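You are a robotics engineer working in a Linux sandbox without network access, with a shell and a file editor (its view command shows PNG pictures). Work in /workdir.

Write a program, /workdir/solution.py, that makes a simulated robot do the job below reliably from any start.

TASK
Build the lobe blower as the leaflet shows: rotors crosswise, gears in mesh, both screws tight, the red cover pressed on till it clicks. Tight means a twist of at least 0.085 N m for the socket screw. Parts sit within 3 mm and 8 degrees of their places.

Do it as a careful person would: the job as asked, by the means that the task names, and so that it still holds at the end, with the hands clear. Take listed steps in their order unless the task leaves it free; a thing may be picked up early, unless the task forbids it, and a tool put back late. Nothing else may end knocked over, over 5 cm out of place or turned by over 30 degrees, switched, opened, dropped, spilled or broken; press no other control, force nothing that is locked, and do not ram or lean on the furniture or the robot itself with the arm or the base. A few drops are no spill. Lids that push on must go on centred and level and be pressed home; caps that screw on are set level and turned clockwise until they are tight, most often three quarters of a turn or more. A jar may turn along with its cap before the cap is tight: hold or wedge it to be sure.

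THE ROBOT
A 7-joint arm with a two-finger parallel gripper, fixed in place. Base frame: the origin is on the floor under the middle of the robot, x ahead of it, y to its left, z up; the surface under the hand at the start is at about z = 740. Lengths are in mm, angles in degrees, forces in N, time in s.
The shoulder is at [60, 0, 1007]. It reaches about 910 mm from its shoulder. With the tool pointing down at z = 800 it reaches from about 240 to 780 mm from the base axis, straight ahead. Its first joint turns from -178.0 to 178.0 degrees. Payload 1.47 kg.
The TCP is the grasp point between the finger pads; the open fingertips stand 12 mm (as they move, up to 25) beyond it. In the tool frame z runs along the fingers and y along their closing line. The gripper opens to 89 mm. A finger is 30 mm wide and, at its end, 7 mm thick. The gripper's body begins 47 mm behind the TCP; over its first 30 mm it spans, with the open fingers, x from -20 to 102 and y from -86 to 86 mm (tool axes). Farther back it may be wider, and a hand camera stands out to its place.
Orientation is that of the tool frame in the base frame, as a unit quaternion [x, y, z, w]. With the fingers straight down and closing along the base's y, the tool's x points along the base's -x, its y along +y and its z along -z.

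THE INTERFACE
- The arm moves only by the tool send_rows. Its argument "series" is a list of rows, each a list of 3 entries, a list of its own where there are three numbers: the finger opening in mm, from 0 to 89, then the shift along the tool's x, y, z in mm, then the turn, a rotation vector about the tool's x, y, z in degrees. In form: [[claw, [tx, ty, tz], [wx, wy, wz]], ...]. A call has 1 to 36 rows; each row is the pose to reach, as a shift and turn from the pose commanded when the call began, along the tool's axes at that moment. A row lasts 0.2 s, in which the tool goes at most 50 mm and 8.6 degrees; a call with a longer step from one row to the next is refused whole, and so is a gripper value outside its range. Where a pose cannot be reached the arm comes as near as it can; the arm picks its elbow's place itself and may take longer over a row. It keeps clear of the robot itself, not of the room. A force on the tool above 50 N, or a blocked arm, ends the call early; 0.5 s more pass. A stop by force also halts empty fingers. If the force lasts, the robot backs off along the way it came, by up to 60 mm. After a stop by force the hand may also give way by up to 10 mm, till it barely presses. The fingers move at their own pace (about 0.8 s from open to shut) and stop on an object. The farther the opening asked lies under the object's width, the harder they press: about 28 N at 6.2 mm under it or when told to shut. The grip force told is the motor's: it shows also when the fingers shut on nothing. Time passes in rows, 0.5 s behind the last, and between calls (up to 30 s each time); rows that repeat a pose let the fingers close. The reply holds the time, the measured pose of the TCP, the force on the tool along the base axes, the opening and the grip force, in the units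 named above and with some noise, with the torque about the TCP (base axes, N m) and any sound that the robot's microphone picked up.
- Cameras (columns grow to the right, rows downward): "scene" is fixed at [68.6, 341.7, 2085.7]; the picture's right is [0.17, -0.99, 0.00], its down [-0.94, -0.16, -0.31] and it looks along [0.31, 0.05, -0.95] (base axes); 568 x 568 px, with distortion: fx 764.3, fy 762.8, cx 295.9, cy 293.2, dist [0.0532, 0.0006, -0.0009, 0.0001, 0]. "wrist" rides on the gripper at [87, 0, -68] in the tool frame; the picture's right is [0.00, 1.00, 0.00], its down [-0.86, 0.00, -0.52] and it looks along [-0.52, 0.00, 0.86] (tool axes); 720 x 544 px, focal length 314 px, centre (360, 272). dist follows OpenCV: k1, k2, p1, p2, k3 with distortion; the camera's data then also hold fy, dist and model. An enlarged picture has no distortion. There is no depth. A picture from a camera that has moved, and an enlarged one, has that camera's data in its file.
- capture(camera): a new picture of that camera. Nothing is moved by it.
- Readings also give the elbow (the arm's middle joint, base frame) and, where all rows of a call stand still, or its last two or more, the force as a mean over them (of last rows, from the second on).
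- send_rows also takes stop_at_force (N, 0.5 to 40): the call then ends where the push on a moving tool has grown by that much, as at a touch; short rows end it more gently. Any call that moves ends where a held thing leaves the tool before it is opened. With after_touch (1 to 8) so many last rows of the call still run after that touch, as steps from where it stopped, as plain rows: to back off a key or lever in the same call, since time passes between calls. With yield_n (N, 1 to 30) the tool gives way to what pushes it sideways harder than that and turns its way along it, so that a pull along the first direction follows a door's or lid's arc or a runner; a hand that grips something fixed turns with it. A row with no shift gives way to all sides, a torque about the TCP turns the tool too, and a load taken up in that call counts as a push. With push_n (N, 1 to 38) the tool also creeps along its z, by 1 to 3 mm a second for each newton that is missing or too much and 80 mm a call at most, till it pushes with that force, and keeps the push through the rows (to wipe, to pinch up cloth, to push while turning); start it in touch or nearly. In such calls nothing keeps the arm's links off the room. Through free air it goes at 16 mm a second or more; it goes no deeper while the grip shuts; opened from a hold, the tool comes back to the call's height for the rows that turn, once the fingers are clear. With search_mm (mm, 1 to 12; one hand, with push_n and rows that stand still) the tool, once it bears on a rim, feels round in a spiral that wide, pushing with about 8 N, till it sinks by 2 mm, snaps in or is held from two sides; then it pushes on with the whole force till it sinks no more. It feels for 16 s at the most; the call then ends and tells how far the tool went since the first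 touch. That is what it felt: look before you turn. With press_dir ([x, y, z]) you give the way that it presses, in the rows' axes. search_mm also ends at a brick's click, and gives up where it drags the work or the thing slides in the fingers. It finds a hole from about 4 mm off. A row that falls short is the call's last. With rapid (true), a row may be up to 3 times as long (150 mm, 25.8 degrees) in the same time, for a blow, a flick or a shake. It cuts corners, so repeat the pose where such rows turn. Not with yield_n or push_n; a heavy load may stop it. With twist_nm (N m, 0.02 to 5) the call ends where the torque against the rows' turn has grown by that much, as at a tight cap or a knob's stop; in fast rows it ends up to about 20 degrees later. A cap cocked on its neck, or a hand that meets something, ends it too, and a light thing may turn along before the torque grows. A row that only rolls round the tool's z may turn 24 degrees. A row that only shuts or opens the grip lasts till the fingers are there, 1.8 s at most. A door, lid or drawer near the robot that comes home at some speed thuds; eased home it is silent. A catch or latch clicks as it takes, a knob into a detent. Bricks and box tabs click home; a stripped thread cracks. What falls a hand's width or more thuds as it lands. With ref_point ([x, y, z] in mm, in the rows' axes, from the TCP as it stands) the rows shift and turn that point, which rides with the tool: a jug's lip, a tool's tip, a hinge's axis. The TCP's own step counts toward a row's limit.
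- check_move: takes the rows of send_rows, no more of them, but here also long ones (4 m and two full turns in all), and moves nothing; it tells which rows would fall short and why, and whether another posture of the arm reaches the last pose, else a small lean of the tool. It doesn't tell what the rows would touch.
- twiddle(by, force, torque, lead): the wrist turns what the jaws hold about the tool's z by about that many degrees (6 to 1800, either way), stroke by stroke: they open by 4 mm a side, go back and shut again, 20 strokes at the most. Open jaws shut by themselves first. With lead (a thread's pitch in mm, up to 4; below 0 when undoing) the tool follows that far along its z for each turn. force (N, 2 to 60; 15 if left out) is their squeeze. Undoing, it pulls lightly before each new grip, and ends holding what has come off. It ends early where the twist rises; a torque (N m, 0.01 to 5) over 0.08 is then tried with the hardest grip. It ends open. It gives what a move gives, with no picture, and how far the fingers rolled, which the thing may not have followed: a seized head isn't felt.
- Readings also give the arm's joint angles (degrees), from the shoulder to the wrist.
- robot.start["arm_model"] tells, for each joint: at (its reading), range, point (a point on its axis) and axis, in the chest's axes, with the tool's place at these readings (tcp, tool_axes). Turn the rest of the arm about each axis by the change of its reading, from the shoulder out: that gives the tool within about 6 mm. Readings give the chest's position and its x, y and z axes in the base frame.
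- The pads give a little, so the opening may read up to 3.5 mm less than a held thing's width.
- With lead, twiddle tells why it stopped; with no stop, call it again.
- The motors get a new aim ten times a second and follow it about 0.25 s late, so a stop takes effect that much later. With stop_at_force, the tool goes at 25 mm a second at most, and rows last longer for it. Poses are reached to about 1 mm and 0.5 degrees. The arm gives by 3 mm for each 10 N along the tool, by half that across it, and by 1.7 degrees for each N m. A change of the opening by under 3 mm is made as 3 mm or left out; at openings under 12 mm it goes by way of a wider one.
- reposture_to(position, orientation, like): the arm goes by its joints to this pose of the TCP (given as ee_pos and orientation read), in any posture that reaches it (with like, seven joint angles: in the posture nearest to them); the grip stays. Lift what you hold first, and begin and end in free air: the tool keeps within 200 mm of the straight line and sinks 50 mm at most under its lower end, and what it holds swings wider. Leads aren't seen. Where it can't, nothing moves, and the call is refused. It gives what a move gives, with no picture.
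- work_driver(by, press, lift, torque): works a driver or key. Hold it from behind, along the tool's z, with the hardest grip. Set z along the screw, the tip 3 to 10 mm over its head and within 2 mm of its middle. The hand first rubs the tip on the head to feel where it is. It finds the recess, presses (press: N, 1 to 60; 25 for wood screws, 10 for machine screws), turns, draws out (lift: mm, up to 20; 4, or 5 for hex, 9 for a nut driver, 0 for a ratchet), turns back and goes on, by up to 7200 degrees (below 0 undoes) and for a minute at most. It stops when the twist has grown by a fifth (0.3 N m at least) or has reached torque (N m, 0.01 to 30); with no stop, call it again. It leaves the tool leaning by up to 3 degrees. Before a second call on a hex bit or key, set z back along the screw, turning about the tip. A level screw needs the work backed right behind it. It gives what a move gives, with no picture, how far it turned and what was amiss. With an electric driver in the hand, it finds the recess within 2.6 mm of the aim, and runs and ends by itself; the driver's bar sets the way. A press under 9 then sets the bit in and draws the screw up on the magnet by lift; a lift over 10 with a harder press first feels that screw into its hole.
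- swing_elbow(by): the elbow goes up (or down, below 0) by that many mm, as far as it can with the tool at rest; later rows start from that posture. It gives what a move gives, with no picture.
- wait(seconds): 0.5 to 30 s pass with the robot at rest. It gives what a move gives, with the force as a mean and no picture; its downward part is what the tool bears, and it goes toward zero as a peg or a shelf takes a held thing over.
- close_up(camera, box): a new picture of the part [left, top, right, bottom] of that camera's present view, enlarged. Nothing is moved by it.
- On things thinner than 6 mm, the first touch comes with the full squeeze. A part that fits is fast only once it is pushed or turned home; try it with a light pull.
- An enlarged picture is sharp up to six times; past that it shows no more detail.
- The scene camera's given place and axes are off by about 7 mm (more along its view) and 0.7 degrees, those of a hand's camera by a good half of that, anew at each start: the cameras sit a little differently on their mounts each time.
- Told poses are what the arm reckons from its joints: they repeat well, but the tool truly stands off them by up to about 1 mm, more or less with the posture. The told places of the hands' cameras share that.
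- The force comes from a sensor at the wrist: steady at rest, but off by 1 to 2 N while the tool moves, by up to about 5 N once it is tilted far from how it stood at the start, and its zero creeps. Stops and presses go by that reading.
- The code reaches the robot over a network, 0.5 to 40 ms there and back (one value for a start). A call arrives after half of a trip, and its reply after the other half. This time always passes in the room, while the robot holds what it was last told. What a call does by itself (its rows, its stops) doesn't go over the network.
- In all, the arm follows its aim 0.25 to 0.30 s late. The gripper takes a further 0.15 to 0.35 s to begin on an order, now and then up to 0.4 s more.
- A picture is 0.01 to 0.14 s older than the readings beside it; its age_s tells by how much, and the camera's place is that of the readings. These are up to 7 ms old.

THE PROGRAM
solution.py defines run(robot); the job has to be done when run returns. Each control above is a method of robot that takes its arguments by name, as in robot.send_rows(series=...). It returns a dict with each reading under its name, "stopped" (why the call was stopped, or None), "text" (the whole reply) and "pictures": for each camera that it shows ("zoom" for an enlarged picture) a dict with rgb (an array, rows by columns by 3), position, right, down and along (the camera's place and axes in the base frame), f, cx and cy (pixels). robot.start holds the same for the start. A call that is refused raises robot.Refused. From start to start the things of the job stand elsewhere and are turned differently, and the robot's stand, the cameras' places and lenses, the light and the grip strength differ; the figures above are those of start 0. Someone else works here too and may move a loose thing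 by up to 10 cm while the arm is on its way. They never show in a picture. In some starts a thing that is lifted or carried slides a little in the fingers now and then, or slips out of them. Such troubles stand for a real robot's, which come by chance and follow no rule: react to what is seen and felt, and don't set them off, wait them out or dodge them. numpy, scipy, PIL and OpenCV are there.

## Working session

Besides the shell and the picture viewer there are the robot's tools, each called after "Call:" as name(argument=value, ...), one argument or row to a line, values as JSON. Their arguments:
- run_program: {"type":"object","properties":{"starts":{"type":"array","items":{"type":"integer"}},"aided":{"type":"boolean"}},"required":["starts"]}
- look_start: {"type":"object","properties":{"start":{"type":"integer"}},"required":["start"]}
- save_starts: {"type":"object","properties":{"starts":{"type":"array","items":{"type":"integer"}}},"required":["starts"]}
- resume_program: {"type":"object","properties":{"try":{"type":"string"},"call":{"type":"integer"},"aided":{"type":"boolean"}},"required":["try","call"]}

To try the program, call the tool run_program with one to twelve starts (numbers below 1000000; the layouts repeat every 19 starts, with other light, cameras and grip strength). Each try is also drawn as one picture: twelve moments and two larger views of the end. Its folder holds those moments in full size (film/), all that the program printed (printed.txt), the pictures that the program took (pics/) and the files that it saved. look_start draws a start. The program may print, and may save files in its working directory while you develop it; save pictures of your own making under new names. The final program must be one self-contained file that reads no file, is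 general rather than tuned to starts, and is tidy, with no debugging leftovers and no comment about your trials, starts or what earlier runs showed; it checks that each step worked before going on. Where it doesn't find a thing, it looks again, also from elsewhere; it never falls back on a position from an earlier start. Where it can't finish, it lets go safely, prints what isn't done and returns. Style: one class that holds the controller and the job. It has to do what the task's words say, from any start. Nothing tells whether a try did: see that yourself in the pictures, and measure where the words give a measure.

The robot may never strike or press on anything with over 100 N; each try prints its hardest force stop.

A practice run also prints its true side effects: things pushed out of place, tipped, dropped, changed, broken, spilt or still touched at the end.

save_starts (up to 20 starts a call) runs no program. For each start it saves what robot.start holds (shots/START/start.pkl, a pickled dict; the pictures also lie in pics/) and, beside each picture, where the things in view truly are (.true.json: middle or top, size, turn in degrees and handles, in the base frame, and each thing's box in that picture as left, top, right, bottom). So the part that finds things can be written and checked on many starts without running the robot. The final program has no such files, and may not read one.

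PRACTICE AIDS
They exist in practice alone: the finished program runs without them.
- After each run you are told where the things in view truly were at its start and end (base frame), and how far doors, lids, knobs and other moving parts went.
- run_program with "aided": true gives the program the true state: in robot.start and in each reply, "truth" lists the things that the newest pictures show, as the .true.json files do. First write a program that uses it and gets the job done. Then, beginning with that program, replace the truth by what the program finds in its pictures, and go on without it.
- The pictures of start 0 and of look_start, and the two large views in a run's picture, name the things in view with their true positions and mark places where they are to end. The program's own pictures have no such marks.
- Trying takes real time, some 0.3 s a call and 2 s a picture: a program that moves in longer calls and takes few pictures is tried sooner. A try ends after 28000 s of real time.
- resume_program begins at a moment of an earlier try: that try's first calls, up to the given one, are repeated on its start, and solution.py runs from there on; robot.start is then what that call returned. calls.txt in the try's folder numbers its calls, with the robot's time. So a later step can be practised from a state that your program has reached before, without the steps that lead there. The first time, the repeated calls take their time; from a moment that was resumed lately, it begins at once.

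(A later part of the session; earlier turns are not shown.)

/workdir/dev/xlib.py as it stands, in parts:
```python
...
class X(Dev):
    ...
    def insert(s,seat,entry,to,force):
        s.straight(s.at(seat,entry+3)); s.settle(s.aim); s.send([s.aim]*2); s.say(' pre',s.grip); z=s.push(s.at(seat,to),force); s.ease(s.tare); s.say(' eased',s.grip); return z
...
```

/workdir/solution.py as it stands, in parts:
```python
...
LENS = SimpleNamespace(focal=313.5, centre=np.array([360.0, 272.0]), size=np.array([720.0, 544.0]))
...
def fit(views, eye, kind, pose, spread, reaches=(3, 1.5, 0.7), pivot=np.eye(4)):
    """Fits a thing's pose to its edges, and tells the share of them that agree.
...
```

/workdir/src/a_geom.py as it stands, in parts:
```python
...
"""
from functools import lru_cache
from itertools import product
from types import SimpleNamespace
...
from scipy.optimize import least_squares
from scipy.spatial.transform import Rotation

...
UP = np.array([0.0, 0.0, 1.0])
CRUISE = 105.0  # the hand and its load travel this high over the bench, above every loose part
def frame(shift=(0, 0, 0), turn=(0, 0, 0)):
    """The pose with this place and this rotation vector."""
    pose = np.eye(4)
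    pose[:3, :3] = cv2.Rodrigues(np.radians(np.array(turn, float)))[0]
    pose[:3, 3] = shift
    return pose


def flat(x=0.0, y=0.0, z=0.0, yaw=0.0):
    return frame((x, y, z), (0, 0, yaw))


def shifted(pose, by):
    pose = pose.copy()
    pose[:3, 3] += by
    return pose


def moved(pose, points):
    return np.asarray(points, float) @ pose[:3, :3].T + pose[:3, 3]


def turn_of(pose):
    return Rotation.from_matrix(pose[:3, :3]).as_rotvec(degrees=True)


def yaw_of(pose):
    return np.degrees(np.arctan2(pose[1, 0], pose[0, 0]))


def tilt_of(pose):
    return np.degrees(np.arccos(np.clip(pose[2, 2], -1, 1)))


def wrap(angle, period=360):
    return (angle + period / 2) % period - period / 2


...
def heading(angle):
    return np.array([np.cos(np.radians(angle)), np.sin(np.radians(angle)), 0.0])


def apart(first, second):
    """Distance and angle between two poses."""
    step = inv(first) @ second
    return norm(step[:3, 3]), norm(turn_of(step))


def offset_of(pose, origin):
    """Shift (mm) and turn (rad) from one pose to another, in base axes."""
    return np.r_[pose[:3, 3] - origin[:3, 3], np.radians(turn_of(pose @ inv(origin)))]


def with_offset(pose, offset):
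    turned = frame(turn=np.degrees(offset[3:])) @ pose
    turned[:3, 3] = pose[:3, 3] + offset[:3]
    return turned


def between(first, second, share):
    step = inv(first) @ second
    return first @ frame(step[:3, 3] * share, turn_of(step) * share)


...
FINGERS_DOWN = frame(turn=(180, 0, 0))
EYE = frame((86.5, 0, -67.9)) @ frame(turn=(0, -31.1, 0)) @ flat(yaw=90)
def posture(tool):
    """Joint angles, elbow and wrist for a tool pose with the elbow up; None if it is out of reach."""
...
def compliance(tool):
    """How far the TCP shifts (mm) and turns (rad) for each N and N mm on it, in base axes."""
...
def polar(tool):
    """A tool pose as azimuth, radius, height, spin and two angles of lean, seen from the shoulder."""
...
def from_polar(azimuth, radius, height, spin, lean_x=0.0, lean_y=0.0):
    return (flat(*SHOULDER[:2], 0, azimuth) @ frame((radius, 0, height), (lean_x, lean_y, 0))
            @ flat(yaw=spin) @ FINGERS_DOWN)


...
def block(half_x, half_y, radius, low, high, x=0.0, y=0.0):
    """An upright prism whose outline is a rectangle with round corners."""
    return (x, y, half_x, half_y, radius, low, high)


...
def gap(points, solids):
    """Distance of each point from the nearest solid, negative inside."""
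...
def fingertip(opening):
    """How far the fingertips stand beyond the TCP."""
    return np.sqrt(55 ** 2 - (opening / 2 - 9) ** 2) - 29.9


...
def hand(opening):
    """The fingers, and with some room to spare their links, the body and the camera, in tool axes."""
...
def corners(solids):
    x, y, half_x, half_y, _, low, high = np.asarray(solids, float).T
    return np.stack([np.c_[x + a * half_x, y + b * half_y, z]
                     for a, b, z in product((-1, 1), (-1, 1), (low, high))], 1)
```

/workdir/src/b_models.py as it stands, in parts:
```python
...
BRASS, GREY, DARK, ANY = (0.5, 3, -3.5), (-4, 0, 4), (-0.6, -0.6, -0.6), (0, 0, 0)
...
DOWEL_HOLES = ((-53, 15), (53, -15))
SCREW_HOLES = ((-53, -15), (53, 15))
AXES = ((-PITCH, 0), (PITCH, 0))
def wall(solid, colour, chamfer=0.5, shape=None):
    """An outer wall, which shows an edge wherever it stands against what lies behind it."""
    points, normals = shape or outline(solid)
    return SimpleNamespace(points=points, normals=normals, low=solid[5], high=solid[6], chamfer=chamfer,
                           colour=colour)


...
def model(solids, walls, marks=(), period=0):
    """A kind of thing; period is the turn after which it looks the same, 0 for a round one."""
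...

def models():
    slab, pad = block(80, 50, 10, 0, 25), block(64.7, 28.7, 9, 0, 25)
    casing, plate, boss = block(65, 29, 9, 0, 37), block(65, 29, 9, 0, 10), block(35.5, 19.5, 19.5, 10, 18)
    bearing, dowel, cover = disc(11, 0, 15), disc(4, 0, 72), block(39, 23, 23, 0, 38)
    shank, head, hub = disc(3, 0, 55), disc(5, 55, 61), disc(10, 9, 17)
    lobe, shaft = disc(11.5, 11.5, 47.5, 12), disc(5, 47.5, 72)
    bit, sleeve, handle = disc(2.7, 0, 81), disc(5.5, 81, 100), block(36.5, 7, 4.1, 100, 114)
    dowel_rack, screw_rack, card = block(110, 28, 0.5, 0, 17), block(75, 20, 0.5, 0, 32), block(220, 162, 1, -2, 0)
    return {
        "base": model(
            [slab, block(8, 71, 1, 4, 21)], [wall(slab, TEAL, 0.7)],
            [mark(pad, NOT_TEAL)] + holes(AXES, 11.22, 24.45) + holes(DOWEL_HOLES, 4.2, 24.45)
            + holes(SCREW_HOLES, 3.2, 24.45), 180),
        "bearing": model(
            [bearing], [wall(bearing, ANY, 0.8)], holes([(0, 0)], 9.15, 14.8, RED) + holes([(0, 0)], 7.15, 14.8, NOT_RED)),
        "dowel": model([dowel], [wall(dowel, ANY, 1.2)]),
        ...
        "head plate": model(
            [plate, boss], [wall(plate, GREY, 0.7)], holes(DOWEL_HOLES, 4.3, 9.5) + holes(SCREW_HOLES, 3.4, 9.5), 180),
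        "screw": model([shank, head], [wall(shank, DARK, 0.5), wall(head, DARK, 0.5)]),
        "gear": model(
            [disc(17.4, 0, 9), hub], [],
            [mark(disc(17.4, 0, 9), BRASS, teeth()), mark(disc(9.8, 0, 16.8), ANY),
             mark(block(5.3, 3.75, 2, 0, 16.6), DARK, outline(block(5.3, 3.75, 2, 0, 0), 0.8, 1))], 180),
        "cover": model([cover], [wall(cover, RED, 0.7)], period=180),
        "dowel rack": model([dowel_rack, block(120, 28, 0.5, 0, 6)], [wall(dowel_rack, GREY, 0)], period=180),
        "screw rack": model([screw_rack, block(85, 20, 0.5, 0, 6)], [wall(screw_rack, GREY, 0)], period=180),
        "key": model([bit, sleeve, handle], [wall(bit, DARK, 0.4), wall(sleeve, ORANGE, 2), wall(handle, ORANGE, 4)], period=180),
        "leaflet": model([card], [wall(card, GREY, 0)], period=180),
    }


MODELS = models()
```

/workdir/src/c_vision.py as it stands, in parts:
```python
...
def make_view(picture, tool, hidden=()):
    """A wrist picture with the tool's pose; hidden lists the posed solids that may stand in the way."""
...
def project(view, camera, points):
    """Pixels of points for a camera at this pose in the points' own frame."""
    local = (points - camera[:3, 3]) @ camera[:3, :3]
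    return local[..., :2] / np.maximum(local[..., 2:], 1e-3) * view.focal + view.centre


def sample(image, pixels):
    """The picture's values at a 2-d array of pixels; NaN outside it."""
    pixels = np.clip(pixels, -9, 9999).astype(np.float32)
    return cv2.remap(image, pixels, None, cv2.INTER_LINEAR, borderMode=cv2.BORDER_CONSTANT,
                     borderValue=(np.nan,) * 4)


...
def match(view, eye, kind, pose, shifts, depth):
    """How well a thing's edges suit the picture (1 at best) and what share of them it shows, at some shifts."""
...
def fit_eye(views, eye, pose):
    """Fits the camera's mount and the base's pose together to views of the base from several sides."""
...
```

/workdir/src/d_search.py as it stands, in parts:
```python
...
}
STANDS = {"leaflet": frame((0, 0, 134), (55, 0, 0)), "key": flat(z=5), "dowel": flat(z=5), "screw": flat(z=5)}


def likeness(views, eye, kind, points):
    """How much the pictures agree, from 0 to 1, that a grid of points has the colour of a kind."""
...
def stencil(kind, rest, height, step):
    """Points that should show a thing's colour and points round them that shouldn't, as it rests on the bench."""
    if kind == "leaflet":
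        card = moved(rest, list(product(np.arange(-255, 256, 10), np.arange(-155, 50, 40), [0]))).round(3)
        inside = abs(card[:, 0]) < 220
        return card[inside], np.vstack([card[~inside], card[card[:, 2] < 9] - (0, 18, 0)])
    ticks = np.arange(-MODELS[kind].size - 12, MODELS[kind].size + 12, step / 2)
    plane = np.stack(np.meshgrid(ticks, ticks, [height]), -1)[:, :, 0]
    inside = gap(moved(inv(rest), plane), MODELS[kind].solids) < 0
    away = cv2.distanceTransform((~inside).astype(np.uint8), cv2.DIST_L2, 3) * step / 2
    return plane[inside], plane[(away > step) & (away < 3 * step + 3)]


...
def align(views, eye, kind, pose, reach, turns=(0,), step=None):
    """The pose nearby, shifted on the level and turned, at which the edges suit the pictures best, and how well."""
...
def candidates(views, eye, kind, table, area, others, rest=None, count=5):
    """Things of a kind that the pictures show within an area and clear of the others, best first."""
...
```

View /workdir/pics/m.png

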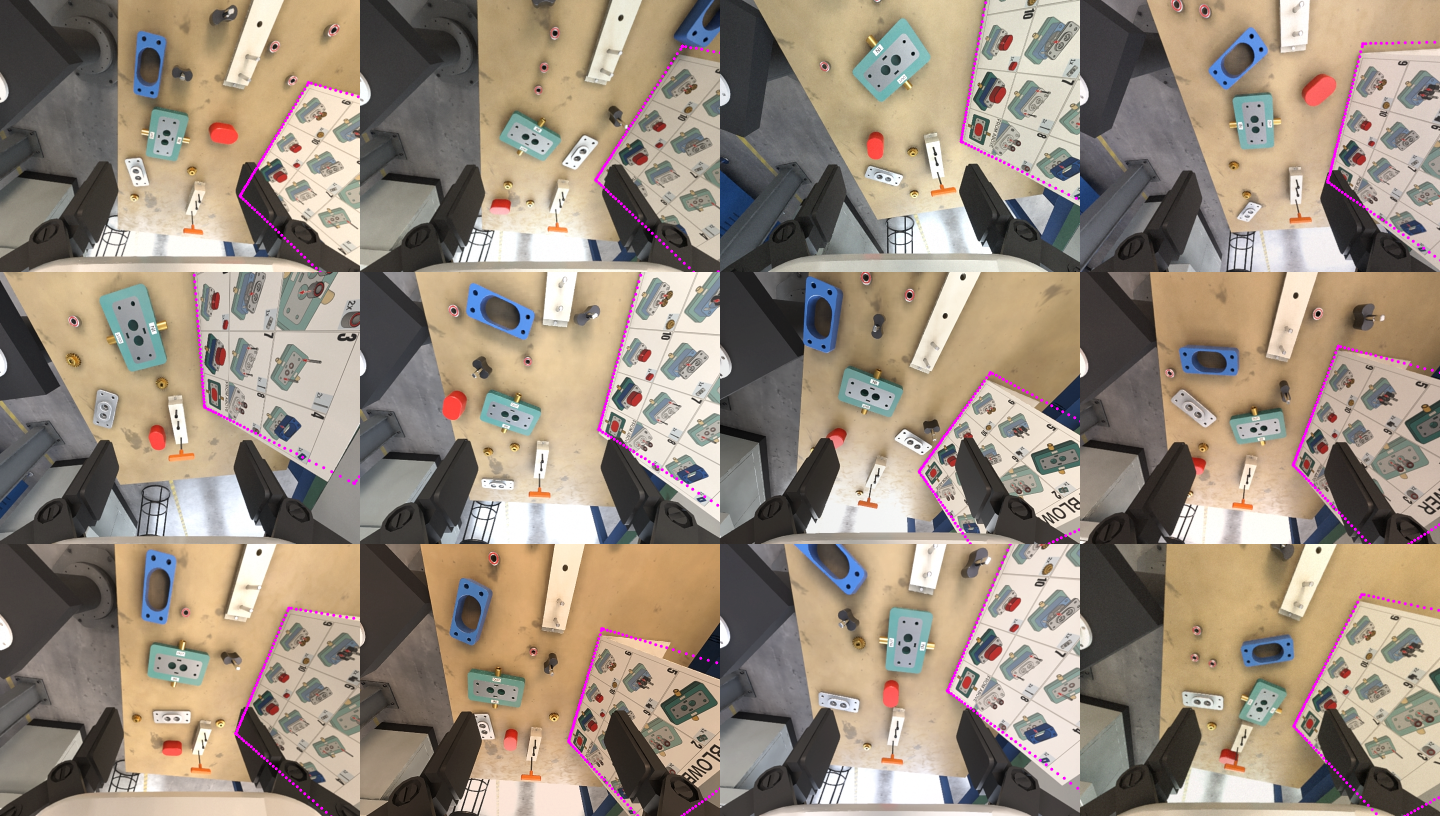

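```bash
cd /workdir && sed -i 's/block(220, 162, 1, -2, 0)/block(215, 162, 1, -2, 0)/' src/b_models.py && sed -i 's/abs(card\[:, 0\]) < 220/abs(card[:, 0]) < 215/' src/d_search.py; for r in 014 015; do awk '/^def run\(robot\)/{p=1} p' runs/${r}_start5/solution.py | head -24 | cut -c1-330; echo; done; grep -v -E "inhand|plan|seen" runs/014_start5/printed.txt | sed -E 's/\([0-9.,]+\)//g' | cut -c1-210 | head -24
```

```text
def run(robot):
    s=X(robot); s.restore('/workdir/runs/013_start5/state8.pkl')
    tip=flat(0,0,fingertip(10)); x,y=SCREW_HOLES[0]; a0=np.degrees(np.arctan2(15,37))
    def P(z,a): return s.base.pose@flat(x,y,z+fingertip(10),a)@FINGERS_DOWN
    for a,z in((a0-90+20,72.6),(a0+20,72.6)):
        s.opening=16; s.straight(P(86,a)); s.straight(P(z,a),4); s.settle(s.aim,.3); s.set_opening(0); s.say('shut',tip)
        for j in range(16):
            s.send([P(z,a-3*j-3)]*5); print('%.2f/%.1f/%.1f'%(s.reply['wrist_torque'][2],s.reply['opening'],s.tool[2,3]-740-tip[2,3]),end=' ')
        print(); s.truth(['screw']); s.set_opening(16); s.straight(shifted(s.aim,14*UP))
    s.straight(P(86,a0)); s.straight(P(72.8,a0),4)
    s.read(robot.twiddle(by=90,force=60,torque=.2,lead=1)); print(s.reply['text'][:500].replace('\n',' ')); s.truth(['screw']); s.aim=s.tool
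    s.straight(shifted(s.aim,60*UP))
    k=s.of('key')[0]; s.opening=40
    for spin,back in((0,0),(90,0),(90,-50),(180,0),(0,80)):
        T=k.pose@flat(0,0,150,spin)@FINGERS_DOWN@flat(-back)
        try: s.travel(T); s.close_up(k)
        except Trouble as e: print(spin,e)
    s.mark(9)

def run(robot):
    s=X(robot); s.restore('/workdir/runs/014_start5/state9.pkl'); k=s.of('key')[0]; k.pose=k.pose@flat(0,0,5,90); home=k.pose.copy()
    b=s.of('screw')[1]; x,y=SCREW_HOLES[1]
    seat=s.take(b,55.8,10,flat(x,y,25),range(0,360,30),range(0,360,30),10); s.over(seat,106)
    s.straight(s.at(seat,75)); s.settle(s.aim); s.down(seat,66); s.down(seat,30,step=4);s.down(seat,22); s.drop(10,seat); s.truth(['screw']); s.mark(10)
    seat=s.take(k,97,14,flat(x,y,86),(0,180),range(0,360,30)); s.over(seat,106); s.mark(11)
    s.straight(s.at(seat,91)); s.settle(s.aim); s.say('pre',s.grip)
    for j in range(2):
        s.read(robot.work_driver(by=3600,press=10,lift=5,torque=.2)); s.say('wd',s.grip); print(s.reply['text'].split('stops so far')[-1].replace('\n',' ')); s.aim=s.tool; s.truth(['screw','key'])
    s.mark(12)

shut t 779.3 [-53.45 -14.95  71.96 -47.97 179.66] F [-0.4, -0.5, -0.4] M [0.0, -0.03, -0.02] op 9.7 27.9 |  
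0.01/9.7/72.0 -0.02/9.2/72.0 -0.05/9.2/72.1 -0.04/8.8/72.1 0.01/8.8/72.3 0.06/8.4/72.4 0.05/8.8/72.8 0.06/8.8/72.9 0.09/9.2/73.0 0.08/9.2/73.1 0.08/9.7/73.1 0.08/9.7/73.1 0.09/9.7/73.2 0.05/9.7/73.2 0.04/10.1/7
   truth socket screw [-52.97 -14.77  47.02] 141.59072795619784 0 [17. 78.]
shut t 818.8 [-52.48 -14.63  72.96  41.99 179.89] F [0.4, -0.7, -0.6] M [0.02, -0.08, 0.02] op 9.2 28.3 |  
0.05/9.7/73.0 0.05/9.7/73.0 0.08/9.7/73.0 0.06/9.7/73.1 0.07/9.7/73.1 0.05/10.1/73.1 0.04/10.1/73.1 0.03/10.1/73.2 0.00/10.1/73.2 0.03/9.7/73.2 -0.02/9.7/73.2 -0.01/9.7/73.2 -0.02/9.2/73.2 -0.03/9.2/73.0 -0.03/
   truth socket screw [-52.97 -14.77  47.02] 141.59072795619784 0 [17. 78.]
t: 858.4 ee_pos: [416.6, 172.3, 838.6] orientation: [0.936, -0.353, -0.003, -0.001] wrist_force: [-0.8, 0.4, -0.2] mean force: [-0.68, 0.33, -0.25] wrist_torque: [-0.06, -0.12, 0.0] opening: 16.0 gripper_force:
   truth socket screw [-52.97 -14.77  47.02] 140.59072795619784 0 [17. 78.]
STATE 9 t 879.3
```

```bash
cd /workdir && awk '/^def run\(robot\)/{p=1} p' runs/013_start5/solution.py | cut -c1-330; sed -E 's/\([0-9.,]+\)//g' runs/013_start5/printed.txt | cut -c1-190 | head -26;  grep -v -E "inhand|plan|seen" runs/015_start5/printed.txt | head -7 | cut -c1-200; grep -v -E "inhand|plan|seen" runs/011_start5/printed.txt | sed -E 's/\([0-9.,]+\)//g' | tail -5 | cut -c1-250
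```

```text
def run(robot):
    s=X(robot); s.restore('/workdir/runs/012_start5/state7.pkl'); s.held.pose=s.base.pose@flat(-53,-15,20); s.held=None
    tip=flat(0,0,fingertip(10)); x,y=SCREW_HOLES[0]; a0=np.degrees(np.arctan2(15,37))
    def P(z,a): return s.base.pose@flat(x,y,z+fingertip(10),a)@FINGERS_DOWN
    a=a0+90; print(polar(P(80,a)))
    def roll(z0,a1,z1,a2,step=22,**kw):
        n=int(abs(a2-a1)/step)+1; return s.send([P(z0+(z1-z0)*k/n,a1+(a2-a1)*k/n) for k in range(1,n+1)]+[P(z1,a2)],**kw)
    s.straight(shifted(s.aim,10*UP)); s.straight(P(85,a)); top=81
    for k in range(6):
        z=max(top-4.8,73.2); s.opening=16; s.straight(P(z,a),4); s.settle(s.aim); s.set_opening(0); s.say('shut',tip); z1=max(z-.75,73)
        st=roll(z,a,z1,a-270,twist_nm=.06); s.say('turned',tip); top-=.75
        if st:
            b=yaw_of(inv(s.base.pose)@s.tool); b=a-(a-b)%360
            for j in range(14):
                s.send([P(z1,b-4*j-4)]*5); print((4*j+4,s.reply['wrist_torque'][2]),end=' ')
            s.set_opening(16); s.say('\nopen',tip); s.straight(shifted(s.aim,14*UP)); break
        s.set_opening(16); s.straight(P(84,a-270)); roll(84,a-270,84,a)
    s.truth(['screw']); s.mark(8)
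[ 25.88 395.78 844.94 112.59   0.    -0.  ]
shut t 677.9 [-53.35 -14.45  75.76 111.75 179.74] F [0.0, 0.6, -0.8] M [0.01, -0.08, 0.0] op 9.7 27.7 |  
turned t 682.1 [ -53.42  -15.15   75.56 -158.4   179.66] F [-0.1, -1.2, 2.3] M [0.01, -0.09, 0.01] op 8.8 27.9 |  
shut t 694.7 [-53.14 -15.21  75.86 112.48 179.68] F [0.7, 1.6, -0.3] M [0.06, -0.16, 0.01] op 10.1 28.1 |  
turned t 698.9 [ -53.12  -15.25   74.86 -158.1   179.49] F [-0.4, 0.8, 3.0] M [-0.08, -0.05, 0.02] op 10.1 28.2 |  
shut t 711.6 [-52.89 -15.25  74.56 111.76 179.51] F [-0.6, -0.4, 0.4] M [0.0, -0.06, 0.0] op 8.4 27.7 |  
turned t 715.4 [ -52.94  -15.1    74.06 -158.1   179.59] F [0.0, 0.2, -0.7] M [-0.03, 0.0, 0.0] op 8.4 27.6 |  
shut t 728.1 [-53.29 -14.83  73.96 112.26 179.64] F [-1.4, -1.1, -0.5] M [-0.04, -0.05, 0.01] op 10.1 28.1 |  
turned t 732.2 [ -53.37  -15.25   73.06 -158.25  179.77] F [-2.1, -1.9, 0.6] M [-0.1, -0.06, 0.01] op 10.1 28.0 |  
shut t 744.9 [-53.32 -14.69  73.96 112.12 179.89] F [-0.9, 0.9, -0.3] M [-0.04, -0.1, 0.01] op 8.4 28.2 |  
turned t 746.8 [-53.04 -15.25  73.76   4.19 179.66] F [-1.0, 0.0, 0.4] M [-0.08, -0.01, -0.05] op 8.8 27.8 | stopped in row 7: the torque grew by the amount asked; the commanded pose is now 
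(4, 0.04) (8, 0.1) (12, 0.07) (16, 0.09) (20, 0.07) (24, 0.08) (28, 0.07) (32, 0.07) (36, 0.07) (40, 0.06) (44, 0.04) (48, 0.03) (52, -0.01) (56, -0.02) 
open t 770.4 [-52.31 -14.67  72.66 -51.48 179.64] F [-0.6, 0.1, -0.6] M [0.0, -0.09, 0.0] op 16.4 0.0 |  
   truth socket screw [-52.97 -14.77  47.02] 144.59072795619784 0 [17. 78.]
STATE 8 t 771.4
 grip t 889.1 [661.   158.9  826.   -15.06 180.  ] F [-0.3, -0.5, -0.2] M [0.08, -0.05, 0.01] op 8.4 27.8 |  
 lifted t 892.1 [660.5  158.6  931.4  -15.06 180.  ] F [0.1, -0.1, -0.7] M [0.03, 0.02, 0.01] op 8.4 27.4 |  
 base [-0.18 -0.5   0.16 -0.2   0.01] 0.92
 down t 904.0 [ 52.27  15.26  66.1  -30.5    0.11] F [-0.5, 0.1, -0.3] M [-0.01, -0.07, 0.01] op 8.4 28.0 |  
 down t 906.8 [ 52.27  15.26  29.8  -30.5    0.11] F [-0.6, -0.3, -0.5] M [0.04, -0.08, 0.01] op 8.4 27.8 |  
 down t 908.7 [ 53.01  15.27  22.4  -30.5    0.  ] F [0.3, 0.6, 0.1] M [-0.03, -0.08, 0.01] op 8.4 28.3 | stopped in row 6: the force on the tool changed by as much as was asked; the commanded pose no
   truth socket screw [-52.53 -14.58  46.86] 140.7883842053268 0 [17. 78.]
   15.6:-0 13.3:0 13.0:5 12.9:8
 pressed t 577.0 [ -52.87  -15.09   24.92 -119.8     0.11] F [-1.1, 0.0, 7.1] M [0.06, -0.05, 0.01] op 10.1 27.9 |  
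 eased t 579.0 [ -53.06  -14.92   24.92 -119.8     0.16] F [-0.7, -0.1, -0.6] M [0.01, -0.09, 0.01] op 10.1 28.8 |  
   truth socket screw [-52.52 -13.88  55.02] -117.40927204380215 2 [25. 86.]
STATE 6 t 579.0
```

```bash
cd /workdir && python3 - <<'EOF'
p='src/b_models.py'; s=open(p).read()
s=s.replace('''    dowel_rack, screw_rack, card = block(110, 28, 0.5, 0, 17), block(75, 20, 0.5, 0, 32), block(215, 162, 1, -2, 0)
''','''    card = block(215, 162, 1, -2, 0)
''')
a=s.index('        "dowel rack": model('); b=s.index('        "key": model(')
s=s[:a]+'''        "dowel rack": rack(110, 28, 17),
        "screw rack": rack(75, 20, 32),
'''+s[b:]
s=s.replace('''def models():
''','''def rack(half_x, half_y, height):
    body, flange = block(half_x, half_y, 0.5, 0, height), block(half_x + 10, half_y, 0.5, 0, 6)
    return model([body, flange], [wall(body, GREY, 0), wall(flange, GREY, 0)], period=180)


def models():
''')
open(p,'w').write(s)
p='src/d_search.py'; s=open(p).read()
s+='''

def pins(views, eye, kind, rack):
    """Dowels or screws that stand along the middle of a rack, best first."""
    length, found = MODELS[rack.kind].solids[0, 2], []
    tries = [align(views, eye, kind, rack.pose @ flat(x) @ STANDS[kind], 6) for x in np.arange(10 - length, length, 10)]
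    for score, pose in sorted(tries, key=lambda attempt: -attempt[0]):
        if all(apart(pose, other.pose)[0] > 15 for other in found):
            found.append(SimpleNamespace(kind=kind, pose=pose, merit=score / 2))
    return found


def out_side(views, eye, pose):
    """1 if the base's OUT label, which has more ink than IN, lies on its +y side, else -1."""
    label = np.stack(np.meshgrid(np.arange(-9.5, 9.6, 0.25), np.arange(37, 45, 0.25), [25]), -1)[:, :, 0]
    votes = []
    for view in views:
        ink = [sample(view.log, project(view, inv(pose) @ view.tool @ eye, label * (1, side, 1)))[..., 1]
               for side in (1, -1)]
        shares = [(patch < np.percentile(patch, 85) - 0.35).mean() for patch in ink]
        votes.append(shares[0] - shares[1] if np.isfinite(ink).all() else 0)
    return 1 if np.sign(votes).sum() >= 0 else -1


# ------------------------------------------------------------------------------------- plan

STOCK = {"leaflet": 1, "base": 1, "dowel rack": 1, "screw rack": 1, "key": 1, "dowel": 2, "screw": 2, "casing": 1,
         "cover": 1, "head plate": 1, "rotor": 2, "gear": 2, "bearing": 4}
RACKS = {"dowel": "dowel rack", "screw": "screw rack", "key": "screw rack"}
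ANY_TURN, BOTH_WAYS = range(0, 360, 15), (0, 180)
LEANS = (0, 7, 14, 21, 28, 35, 42, 50)


def grasps(turns, width, low, fit_lean, places=(0,), leans=LEANS, corner=8):
    """Ways to hold a part where it is this wide, with the fingertips' lower corner this far above its foot.

    Those that lean by more than fit_lean only serve to bring the part nearer or to stand it up."""
    found = []
    for x, turn, lean in product(places, turns, sorted({side * lean for lean in leans for side in (-1, 1)})):
        slope, aside = np.radians(lean), np.clip(lean / 2, -corner, corner)
        tips = flat(x, 0, low + 15 * abs(np.sin(slope)), turn) @ frame((-aside * np.cos(slope), 0, 0), (0, lean, 0))
        found.append(SimpleNamespace(grip=inv(tips @ FINGERS_DOWN @ flat(z=-fingertip(width))), width=width,
                                     lean=abs(lean), fits=abs(lean) <= fit_lean))
    return found


GRASPS = {
    "bearing": grasps(ANY_TURN, 22, 7, 7, leans=LEANS[:2]) + grasps(ANY_TURN, 22, 3, -1),
    "dowel": grasps(ANY_TURN, 8, 42, 50),
    "casing": (grasps(BOTH_WAYS, 58, 12, 21) + grasps(BOTH_WAYS, 58, 6, -1, (-25, 25), LEANS[2:])
               + grasps((90, 270), 30, 23, -1, (-50, 50), (42, 50), 15)),
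    "rotor": grasps(ANY_TURN, 10, 58, 35),
    "head plate": (grasps(BOTH_WAYS, 58, 2, 7) + grasps(BOTH_WAYS, 58, 2, -1, (-20, 20), LEANS[1:])
                   + grasps((90, 270), 71, 11, -1, corner=13)),
    "screw": grasps(ANY_TURN, 10, 52, 50),
    "gear": grasps(ANY_TURN, 20, 10, 7, corner=11),
    "cover": grasps(BOTH_WAYS, 46, 18, 21) + grasps((90, 270), 78, 14, -1),
    "key": grasps(BOTH_WAYS, 14, 97, 50),
}


def step(kind, place, foot, gates, turn=0, let_go=None, push=7, tips=None, twist=0):
    """Where a part goes on the base, with the heights of its foot.

    gates: heights at which it has to find a hole or a pin; let_go: where the fingers leave it; push: the
    force that it may take in the fingers; tips: the opening with which the fingertips press it home;
    twist: the turn that is tried when it sticks."""
    return SimpleNamespace(kind=kind, seat=flat(*place, foot, turn), gates=gates, push=push, tips=tips,
                           twist=twist, let_go=foot if let_go is None else let_go)


LOWER_WORKS = (
    [step("bearing", axis, 10, (25,), let_go=19.5, push=15, tips=0) for axis in AXES]
    + [step("dowel", hole, 10, (25,), push=22, tips=0) for hole in DOWEL_HOLES]
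    + [step("casing", (0, 0), 25, (82,), twist=1, push=9)]
    + [step("rotor", axis, 13, (51, 25), turn, twist=3) for axis, turn in zip(AXES, (0, 90))]
    + [step("head plate", (0, 0), 62, (104, 85, 81), twist=1, push=9)])
SCREWS = [step("screw", hole, 17, (72,), let_go=22.5) for hole in SCREW_HOLES]
UPPER_WORKS = (
    [step("bearing", axis, 72, (104, 86), let_go=77, push=12, tips=13) for axis in AXES]
    + [step("gear", axis, 87, (104, 96), turn, twist=6) for axis, turn in zip(AXES, (0, 90))]
    + [step("cover", (0, 0), 72, (104, 80), twist=2, push=15, tips=0)])
TIGHT = 150.0  # N mm; the screws need 85
'''
open(p,'w').write(s)
EOF
cat > src/e_class.py <<'EOF'


# ---------------------------------------------------------------------------------- the job


class BlowerBuilder:
    """Drives the robot and builds the blower. A step that doesn't work raises RuntimeError."""

    def __init__(self, robot):
        self.robot = robot
        self.eye = EYE
        self.eye_offsets = []
        self.table = 740.0
        self.things = []
        self.base = None
        self.overview = []
        self.held = self.grip = self.width = None
        self.opening = 89.0
        self.clicked = False
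        self.read(robot.start)
        self.aim = self.tool

    # ---------------------------------------------------------------------------- moving

    def read(self, reply):
        self.reply = reply
        self.tool = frame(reply["ee_pos"], Rotation.from_quat(reply["orientation"]).as_rotvec(degrees=True))
        self.wrench = np.r_[reply["wrist_force"], 1000 * np.array(reply["wrist_torque"])]
        self.clicked |= bool(re.search(r"heard:.*(snap|click)", reply.get("text", "")))
        if self.held:
            self.held.pose = self.tool @ self.grip
            if reply["opening"] < 0.45 * self.width:
                part, self.held, self.aim = self.held, None, self.tool
                part.pose, part.lost = flat(*part.pose[:2, 3], self.table), True
                raise RuntimeError(f"the {part.kind} slipped out of the fingers")

    def send(self, poses, **options):
        """Runs through tool poses, one a row; tells whether the robot stopped before their end."""
        for first in range(0, len(poses), 36):
            part = poses[first:first + 36]
            steps = [inv(self.aim) @ pose for pose in part]
            rows = [[float(self.opening), step[:3, 3].tolist(), turn_of(step).tolist()] for step in steps]
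            self.read(self.robot.send_rows(series=rows, **options))
            self.aim = self.tool if self.reply["stopped"] else part[-1]
            if self.reply["stopped"]:
                return True
        return False

    def straight(self, goal, step=30.0, **options):
        distance, angle = apart(self.aim, goal)
        count = int(max(distance / step, angle / 8)) + 1
        return self.send([between(self.aim, goal, k / count) for k in range(1, count + 1)] + [goal], **options)

    def rest(self):
        """Stands still for a moment and tells the load on the tool."""
        self.send([self.aim] * 2)
        return self.wrench

    def working_point(self):
        """The foot of what is held, or else the fingertips, in tool axes."""
        return self.grip[:3, 3] if self.held else fingertip(self.opening) * UP

    def worth_correcting(self, error):
        """An error of the tool's pose, with a tilt too small for the joints put as a shift of the working point."""
        if norm(error[3:]) > np.radians(0.7):
            return error
        return np.r_[error[:3] + np.cross(error[3:], self.tool[:3, :3] @ self.working_point()), 0, 0, 0]

    def settle(self, goal, tolerance=0.4):
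        """Corrects what is left between the told pose and the goal."""
        for _ in range(5):
            error = self.worth_correcting(offset_of(self.tool, goal))
            if norm(error[:2]) < tolerance and abs(error[2]) < 2 * tolerance and not error[3:].any():
                break
            self.aim = with_offset(goal, 0.8 * error)
            self.straight(goal)

    def press(self, goal, force, tare, step=2.0):
        """Pushes straight down to goal, or till the push reaches force; tells how far short it stopped.

        The arm gives sideways and tips under load, so each step aims off by what it is about to give."""
        give, stuck = compliance(goal), 0.0
        push = np.r_[UP, np.cross(goal[:3, :3] @ self.working_point(), UP)]
        slack = self.worth_correcting(offset_of(self.tool, self.aim) - give @ (self.wrench - tare))
        for _ in range(70):
            borne, height = self.wrench - tare, self.tool[2, 3]
            if height - goal[2, 3] < 0.3 or borne[2] > force or norm(borne[:3]) > 46:
                break
            slack += 0.6 * self.worth_correcting(offset_of(self.tool, self.aim) - give @ borne - slack)
            slack[2] = height - self.aim[2, 3] - (give @ push)[2] * borne[2]
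            stride = step * (1 + 0.6 * (stuck > 0.8)) if stuck > 0.3 else min(step, height - goal[2, 3] + 0.2)
            target = shifted(goal, (height - (1 - stuck) * stride - goal[2, 3]) * UP)
            wanted = min(borne[2] + stuck * stride / give[2, 2], force + 1.5) * push
            command = with_offset(target, -give @ wanted - slack)
            if self.send([between(self.aim, command, 0.5), command, command]):
                break
            stuck = np.clip(1 - (height - self.tool[2, 3]) / stride, 0, 1)
        return self.tool[2, 3] - goal[2, 3]

    def ease(self, tare):
        """Takes the load off the tool where it stands."""
        self.straight(with_offset(self.aim, compliance(self.tool) @ (self.wrench - tare) * 0.5), 8)
        self.straight(self.tool, 8)

    def set_opening(self, opening):
        self.opening = float(np.clip(opening, 0, 89))
        self.rest()

    def rise(self):
        """Goes straight up till the hand and its load are clear of the parts."""
        goal = self.above(self.tool, self.load())
        self.aim = self.tool
        self.straight(between(self.tool, goal, min(1, 25 / max(apart(self.tool, goal)[0], 1))), 6)
        self.straight(goal, 20)

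    def repose(self, goal):
        """Goes to a pose by the joints, and so into the posture that the plans count on."""
        self.read(self.robot.reposture_to(position=goal[:3, 3].tolist(), like=posture(goal).joints.tolist(),
                                          orientation=Rotation.from_matrix(goal[:3, :3]).as_quat().tolist()))
        self.aim = goal

    def travel(self, goal):
        """Goes to a pose in free air, round all that is known."""
        route = self.route(self.tool, goal, self.load())
        if route is None:
            raise RuntimeError("there is no free way")
        if self.send(route) or apart(self.tool, goal)[0] > 15:
            raise RuntimeError("the arm was stopped on its way")
        if abs(self.reply["joint angles"][2]) > 10:
            self.read(self.robot.swing_elbow(by=80))
        self.settle(goal, 1.5)

    # -------------------------------------------------------------------------- planning

    def load(self):
        return self.held and (self.held.kind, self.grip)

    def others(self, *without):
        """The things on the bench whose places are known."""
        return [thing for thing in self.things if not thing.lost and not any(thing is t for t in (self.held, *without))]

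    def cloud(self, *without):
        """Points on all that stands on the bench."""
        return np.vstack([np.zeros((1, 3))] + [moved(t.pose, MODELS[t.kind].points) for t in self.others(*without)])

    def lowest(self, tool, opening, load=None):
        """Height over the bench of the lowest point of the hand and its load."""
        points = moved(tool, corners(hand(round(opening))).reshape(-1, 3))
        if load:
            points = np.vstack([points, moved(tool @ load[1], MODELS[load[0]].points)])
        return points[:, 2].min() - self.table

    def above(self, tool, load=None):
        """The pose straight above, from which the hand and its load can travel."""
        tops = [t.pose[2, 3] + MODELS[t.kind].height + 8 - self.table for t in self.others()
                if t.kind != "leaflet" and norm(t.pose[:2, 3] - tool[:2, 3]) < 70]
        return shifted(tool, max(max([CRUISE] + tops) - self.lowest(tool, 20, load), 0) * UP)

    def room(self, tool, opening, cloud, load=None):
        """Least distance of the arm, the hand and its load from the cloud; negative out of reach."""
        arm = posture(tool)
        if arm is None:
            return -99.0
        least, local = 30.0, moved(inv(tool), cloud)
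        near = local[(abs(local - (20, 0, -135)) < (120, 120, 195)).all(1)]
        if len(near):
            least = min(least, gap(near, hand(round(opening))).min())
        if load:
            local, shape = moved(inv(load[1]), local), MODELS[load[0]]
            near = local[norm(local, axis=1) < shape.size + 30]
            if len(near):
                least = min(least, gap(near, shape.solids).min())
        tall = cloud[cloud[:, 2] > min(arm.wrist[2], arm.elbow[2]) - 110]
        if len(tall):
            link = np.linspace(arm.elbow, arm.wrist, 10)
            least = min(least, norm(tall[:, None] - link, axis=2).min() - 80)
        return least

    def berth(self, kind, pose, grip, opening, cloud):
        """The hand's room when it holds a part at a pose, and on the way straight up from there."""
        tool = pose @ inv(grip)
        top = self.above(tool, (kind, grip))
        if not posture(tool) or not posture(top) or self.lowest(tool, opening - 8) < 0.8:
            return -99.0
        least = self.room(tool, opening, cloud)
        if least < 0:
            return least
        return min(least, *(self.room(between(tool, top, share), opening, cloud) for share in (0.2, 0.5, 1)))

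    def best_seat(self, kind, seat, grip, width, cloud, sweep=0):
        """Of the turns in which a part suits its seat, the handiest one and its worth; negative if none will do.

        With sweep the hand also needs room to turn clockwise that far."""
        best = (-1.0, seat)
        for turn in range(0, 360, 15 if sweep else MODELS[kind].period or 15):
            poses = [seat @ flat(yaw=turn - part) for part in np.unique(np.linspace(0, sweep, 4))]
            arms = [posture(pose @ inv(grip)) for pose in poses]
            if not all(arms) or np.ptp([arm.joints[6] for arm in arms]) > 180:
                continue
            strain = max(abs(arm.joints[6]) / 150 + abs(arm.joints[4]) / 40 + 20 / arm.joints[5] for arm in arms)
            if 9 - strain > best[0]:
                room = min(self.berth(kind, pose, grip, width + 6, cloud) for pose in poses)
                if room > 0.4:
                    best = max(best, (min(room, 4) + 5 - strain, poses[0]), key=lambda choice: choice[0])
        return best

    def route(self, start, goal, load=None):
        """Rows that lead from start to goal: straight on if that is free, else higher up and nearer in."""
        cloud, opening = self.cloud(), self.width if load else max(self.opening, self.reply["opening"])
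        first, last = polar(start), polar(goal)
        ends = [self.room(pose, opening, cloud, load) for pose in (start, goal)]
        needed = min(14, min(ends) - 1) if min(ends) > -90 else 5
        floor = min(self.lowest(start, opening, load), self.lowest(goal, opening, load), CRUISE) - 8
        for radius, rise in sorted(product((900, 620, 540, 460, 380), (0, 30, 70, 120, 200)),
                                   key=lambda way: way[1] + 0.3 * (900 - way[0])):
            for keep in (1, 0):
                stations = [first, last]
                for index, end in ((1, first), (-1, last)):
                    if rise or radius < 900:
                        over = end * (1, 1, 1, 1, keep, keep)
                        over[1:3] = min(end[1], radius), max(first[2], last[2]) + rise
                        stations.insert(index, over)
                rows = self.rows_through(stations)
                checks = [between(a, b, share) for a, b in zip(rows, rows[1:]) for share in (0.5, 1)]
                if all(map(posture, checks[3:])) and all(
                        self.lowest(pose, opening, load) > floor and self.room(pose, opening, cloud, load) > needed
                        for pose in checks[3::5] + checks[3:]):
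                    return rows[1:]
        return None

    @staticmethod
    def rows_through(stations):
        rows = [from_polar(*stations[0])]
        for start, end in zip(stations, stations[1:]):
            fine = [from_polar(*values) for values in np.linspace(start, end, 9)]
            count = int(8 * max(max(d / 40, a / 8) for d, a in map(apart, fine, fine[1:]))) + 1
            rows += [from_polar(*values) for values in np.linspace(start, end, count + 1)[1:]] + fine[-1:]
        return rows

    def choose_grasp(self, part, seats, sweep=0):
        """The grasp and opening with which to take a part, and whether it can go to its seats in that grasp."""
        cloud = self.cloud(part)
        near = cloud[norm(cloud[:, :2] - part.pose[:2, 3], axis=1) < 350]
        for fitting in (True, False):
            options = []
            for index, grasp in enumerate(GRASPS[part.kind]):
                tool = part.pose @ inv(grasp.grip)
                if (grasp.fits or not fitting) and posture(tool):
                    cost = (grasp.lean / 2.5 + abs(polar(tool)[3] - polar(self.tool)[3]) / 150
                            + abs(posture(tool).joints[6]) / 150 + 4 * part.failed.count(index))
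                    options.append((cost, index, grasp))
            best = (np.inf,)
            for cost, index, grasp in sorted(options, key=lambda option: option[0]):
                if cost > best[0] - 2:
                    break
                for opening in (min(grasp.width + 16, 89), grasp.width + 8):
                    room = self.berth(part.kind, part.pose, grasp.grip, opening, near)
                    if room > 6:
                        break
                cost += 2 * (10 - min(room, 10)) + (opening < grasp.width + 9)
                if room < 1.5 or cost > best[0] - 2:
                    continue
                if fitting:
                    worth = min(self.best_seat(part.kind, seat, grasp.grip, grasp.width, cloud, sweep)[0]
                                for seat in seats)
                else:
                    worth = 7 if self.parking(part, grasp.grip, grasp.width) else -1
                if worth > 0 and cost + 9 - worth < best[0]:
                    best = (cost + 9 - worth, index, opening)
            if len(best) > 1:
                return (*best[1:], fitting)
        raise RuntimeError(f"there is no way to take the {part.kind}")

    def parking(self, part, grip, width):
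        """The step that stands a part in its rack, or on a free stretch of the bench within easy reach."""
        cloud, shape = self.cloud(part), MODELS[part.kind]
        if part.kind in RACKS:
            spots, gates = [part.home], (MODELS[RACKS[part.kind]].height,)
        else:
            places = np.array([from_polar(azimuth, radius, self.table, 0)[:3, 3]
                               for azimuth in range(-90, 91, 4) for radius in range(340, 641, 25)])
            radius = norm(shape.points[:, :2], axis=1).max()
            around = np.array([places + (radius + 30) * heading(angle) for angle in range(0, 360, 30)])
            on_bench = np.sort(likeness(self.overview, self.eye, "bench", around), axis=0)[2] > 0.4
            space = cKDTree(cloud[:, :2]).query(places[:, :2])[0] - radius
            order = np.argsort(norm(places - part.pose[:3, 3], axis=1) / 15 - np.minimum(space, 60))
            spots, gates = [flat(*places[k]) for k in order if on_bench[k] and space[k] > 15][:12], ()
        for spot in spots:
            turns = BOTH_WAYS if part.kind == "key" else range(0, 360, 30)
            worth, pose = max((self.best_seat(part.kind, spot @ flat(yaw=turn), grip, width, cloud)
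                               for turn in turns if turn < max(shape.period, 1)), key=lambda choice: choice[0])
            if worth > 0:
                return SimpleNamespace(pose=pose, gates=gates)
        return None
EOF
sed -i 's/^from functools import lru_cache/import re\nfrom functools import lru_cache/; s/^from scipy.spatial.transform import Rotation/from scipy.spatial import cKDTree\nfrom scipy.spatial.transform import Rotation/' src/a_geom.py
cat > src/f_look.py <<'EOF'

    # --------------------------------------------------------------------------- looking

    def picture(self, points=None, *without):
        """A wrist picture, enlarged to take in these points if any are given."""
        if points is None:
            picture = self.robot.capture(camera="wrist")["pictures"]["wrist"]
        else:
            pixels = project(LENS, self.tool @ self.eye, points)
            low, high = np.clip(pixels.min(0), 0, LENS.size), np.clip(pixels.max(0), 0, LENS.size)
            half = LENS.size * np.clip(((high - low) / LENS.size).max(), 1 / 6, 1) / 2
            middle = np.clip((low + high) / 2, half, LENS.size - half)
            box = np.r_[middle - half, middle + half].round().astype(int).tolist()
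            picture = self.robot.close_up(camera="wrist", box=box)["pictures"]["zoom"]
        axes = Rotation.from_matrix(np.c_[picture["right"], picture["down"], picture["along"]])
        told = frame(picture["position"], axes.as_rotvec(degrees=True)) @ inv(EYE)
        self.eye_offsets.append(self.tool[:3, 3] - told[:3, 3])
        tool = shifted(told, np.median(self.eye_offsets, axis=0))
        return make_view(picture, tool, self.blockers(tool, *without))

    def blockers(self, tool, *without):
        """The posed solids that can stand between the camera and a thing."""
        found = [(tool, hand(round(min(self.reply["opening"] + 1, 89)))[:10])]
        if self.held and not any(self.held is thing for thing in without):
            return found + [(tool @ self.grip, MODELS[self.held.kind].solids)] + self.blockers(tool, self.held, *without)[1:]
        return found + [(thing.pose, MODELS[thing.kind].solids) for thing in self.others(*without)]

    def close_up(self, thing, margin=8.0):
        box = moved(thing.pose, corners(MODELS[thing.kind].solids).reshape(-1, 3))
        return self.picture(np.vstack([box + margin * heading(angle) for angle in range(0, 360, 45)]), thing)

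    def free(self, poses):
        """Those of the tool poses that are well clear of everything and that the arm can get to."""
        cloud = self.cloud()
        return (pose for pose in poses if self.room(pose, self.width if self.held else self.opening, cloud, self.load()) > 10
                and self.route(self.tool, pose, self.load()) is not None)

    def vantages(self, point, height=150, spins=range(-135, 136, 45)):
        """Free tool poses from which the camera sees a point, the nearest first."""
        azimuth, radius = polar(flat(*point))[:2]
        poses = [from_polar(azimuth, np.clip(radius, 300, 650) - inward, self.table + height, spin) @ flat(-25)
                 for inward in (0, 70, 140) for spin in sorted(spins, key=lambda spin: abs(spin - polar(self.tool)[3]))]
        return self.free(poses)

    def scan(self, spin=90):
        """Pictures of the whole bench from high up, taken round the robot both ways till the bench ends."""
        views, first = [], np.clip(polar(self.tool)[0], -75, 75)
        for way in (-1, 1):
            for azimuth in np.arange(first + 25 * (way > 0), 101 * way, 25 * way):
                self.travel(from_polar(azimuth, 500, self.table + 340, spin))
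                views.append(self.picture())
                ray = [[from_polar(azimuth + 10 * way, radius, self.table, 0)[:3, 3] for radius in range(250, 850, 20)]]
                if likeness(views[-1:], self.eye, "bench", np.array(ray)).mean() < 0.05:
                    break
        return views

    def sightings(self, views, kind, area=BENCH, rest=None, count=4):
        """What may be things of a kind in the pictures, other than those that are known, best first."""
        others = self.others()
        if kind in RACKS and rest is None:
            racks = [thing for thing in others if thing.kind == RACKS[kind]]
            others = [thing for thing in others if thing.kind == kind]
            if kind != "key":
                return [pin for rack in racks for pin in pins(views, self.eye, kind, rack)
                        if all(apart(pin.pose, other.pose)[0] > 15 for other in others)][:count]
        return [thing for thing in candidates(views, self.eye, kind, self.table, area, others, rest, count)
                if thing.merit > 0.04]

    def take_stock(self, kinds):
        """Notes where the things of these kinds stand; those that don't show count as lost."""
        for kind in kinds:
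            self.things = [thing for thing in self.things if thing.kind != kind]
            found = self.sightings(self.overview, kind, count=STOCK[kind] + 3)
            for index in range(STOCK[kind]):
                pose = found[index].pose if index < len(found) else flat(*self.tool[:2, 3], self.table)
                self.things.append(SimpleNamespace(kind=kind, pose=pose, home=pose, lost=index >= len(found),
                                                   seat=None, failed=[]))

    def survey(self):
        """Finds all things on the bench."""
        self.straight(shifted(self.tool, max(self.table + 360 - self.tool[2, 3], 0) * UP))
        self.repose(from_polar(np.clip(polar(self.tool)[0], -75, 75), 500, self.table + 340, 90))
        for spin in (90, -90):
            self.overview += self.scan(spin)
            self.take_stock(["leaflet", "base", "key"])
            if not any(thing.lost for thing in self.things):
                break
        self.base = next(thing for thing in self.things if thing.kind == "base")
        self.attempt(self.calibrate)
        self.take_stock([kind for kind in STOCK if kind != "base"])

    def calibrate(self):
        """Finds how the camera truly sits on the hand from views of the base with the hand turned and leaned."""
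        self.find(self.base, 190)
        middle, views = moved(self.base.pose, (0, 0, 25)), []
        azimuth = polar(self.base.pose)[0]
        for spin, lean, height, back in ((-150, 0, 130, 0), (-75, 0, 130, 0), (0, 0, 130, 0), (75, 0, 130, 0),
                                         (150, 0, 130, 0), (90, 0, 200, 90), (90, -25, 135, 40), (90, 20, 135, -40),
                                         (-90, 0, 120, 70), (-90, 20, 135, -40)):
            poses = [flat(*middle + (height + rise) * UP - inward * heading(azimuth) - back * heading(azimuth + spin),
                          azimuth + spin) @ FINGERS_DOWN @ frame(turn=(0, lean, 0))
                     for inward, rise in product((0, 40, 80, 120), (0, 30))]
            for pose in islice(self.free(poses), 1):
                self.travel(pose)
                views.append(self.close_up(self.base, 14))
        eye, pose, error = fit_eye(views, self.eye, self.base.pose)
        if len(views) < 5 or error > 0.25:
            raise RuntimeError("the camera couldn't be calibrated")
        self.eye, self.table = eye, pose[2, 3]
        self.base.pose = flat(*pose[:3, 3], yaw_of(pose) + 90 * (1 - out_side(views, eye, pose)))

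    def spot(self, thing, reach=8.0):
        """Measures a thing from where the hand is; tells whether it is there."""
        view, kind, shape = self.close_up(thing, reach + 5), thing.kind, MODELS[thing.kind]
        upright = tilt_of(thing.pose) < 20
        turn = np.clip(300 / shape.size, 1.5, 4) * (shape.period > 0 or not upright)
        pose, lean = thing.pose, 1.5 if kind in RACKS or not upright else 0.02
        for share in (1, 0.3):
            turns = np.arange(0, 180, 3) if kind == "gear" else np.unique(np.arange(-3, 4) * turn * share)
            pose = align([view], self.eye, kind, pose, reach * share, turns, reach * share / 7)[1]
        spread = (2, 2, 0.2 if self.eye is not EYE else 4, lean, lean, turn + 0.01)
        pose, agree = fit([view], self.eye, kind, pose, spread, (1.5, 0.7), inv(pose) @ flat(*pose[:3, 3]))
        if agree < 0.55:
            return False
        thing.pose, thing.lost = pose, False
        for part in self.things:
            if thing is self.base and part.seat is not None:
                part.pose = pose @ part.seat
        return True

    def inspect(self, thing, height=150, looks=2):
        """Goes to look at a thing, from more than one side if need be; tells whether it is there."""
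        self.set_opening(70)
        for spins in islice(((-90, -45, 0, 45, 90), (-135, 135), (0,)), looks):
            for pose in islice(self.vantages(thing.pose[:3, 3], height, spins), 1):
                self.travel(pose)
                if self.spot(thing, 12):
                    return True
        return False

    def find(self, thing, height=150):
        """Makes sure where a thing is: looks at its place, then round that place, then all over the bench."""
        if not thing.lost and self.inspect(thing, height):
            return
        self.set_opening(89)
        thing.lost, place, views = True, thing.pose[:3, 3].copy(), []
        for spin in (-100, 0, 100):
            for pose in islice(self.vantages(place, 250, (spin, spin + 30, spin - 30)), 1):
                self.travel(pose)
                views.append(self.picture())
        if views and self.recognise(thing, views, [(centre - 200, centre + 200) for centre in place[:2]], height):
            return
        for spin in (90, -90):
            self.set_opening(89)
            if self.recognise(thing, self.scan(spin), BENCH, height):
                return
        raise RuntimeError(f"the {thing.kind} is nowhere to be seen")

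    def recognise(self, thing, views, area, height):
        """Takes a close look at what may be a lost thing in the pictures; tells whether it was found."""
        place = thing.pose
        for rest in [None] + LYING.get(thing.kind, []):
            for sighting in self.sightings(views, thing.kind, area, rest)[:2]:
                thing.pose = sighting.pose
                if thing is self.base and abs(wrap(yaw_of(thing.pose) - yaw_of(place))) > 90:
                    thing.pose = thing.pose @ flat(yaw=180)
                if self.inspect(thing, height, 1):
                    return True
        thing.pose = place
        return False

    def measure_grip(self):
        """Finds how the held part sits in the fingers now; tells whether it could be made out."""
        part, view = self.held, self.close_up(self.held, 14)
        pivot = inv(self.grip) @ flat(z=fingertip(self.width) - 6)
        pose, agree = fit([view], self.eye, part.kind, view.tool @ self.grip, (0.7, 0.3, 0.05, 0.3, 0.7, 1), (1.5, 0.7), pivot)
        if agree < 0.75:
            slips = np.array([view.tool[:3, :3] @ (x, 0, z) for x, z in product(np.arange(-8, 8.1), np.arange(-8, 16.1))])
            best = (-1.0,)
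            for turn in range(-30, 31, 3):
                turned = view.tool @ self.grip @ pivot @ frame(turn=(0, turn, 0)) @ inv(pivot)
                scores = match(view, self.eye, part.kind, turned, slips, 0.8)[0] - 0.002 * norm(slips, axis=1)
                best = max(best, (scores.max(), shifted(turned, slips[scores.argmax()])), key=lambda found: found[0])
            slipped, better = fit([view], self.eye, part.kind, best[1], (2, 0.3, 2, 0.3, 3, 3), pivot=pivot)
            if better > agree + 0.08:
                pose, agree = slipped, better
        if agree > 0.45:
            self.grip = inv(view.tool) @ pose
        return agree > 0.45
EOF
sed -i 's/^from itertools import product/from itertools import islice, product/' src/a_geom.py
python3 - <<'EOF'
p='/workdir/src/d_search.py'; s=open(p).read()
s=s.replace('''"screw": flat(z=5)}
''','''"screw": flat(z=5)}
LYING = {}
BENCH = ((-100, 1000), (-800, 1000))
''')
open(p,'w').write(s)
EOF
```

```text
(no output)
```

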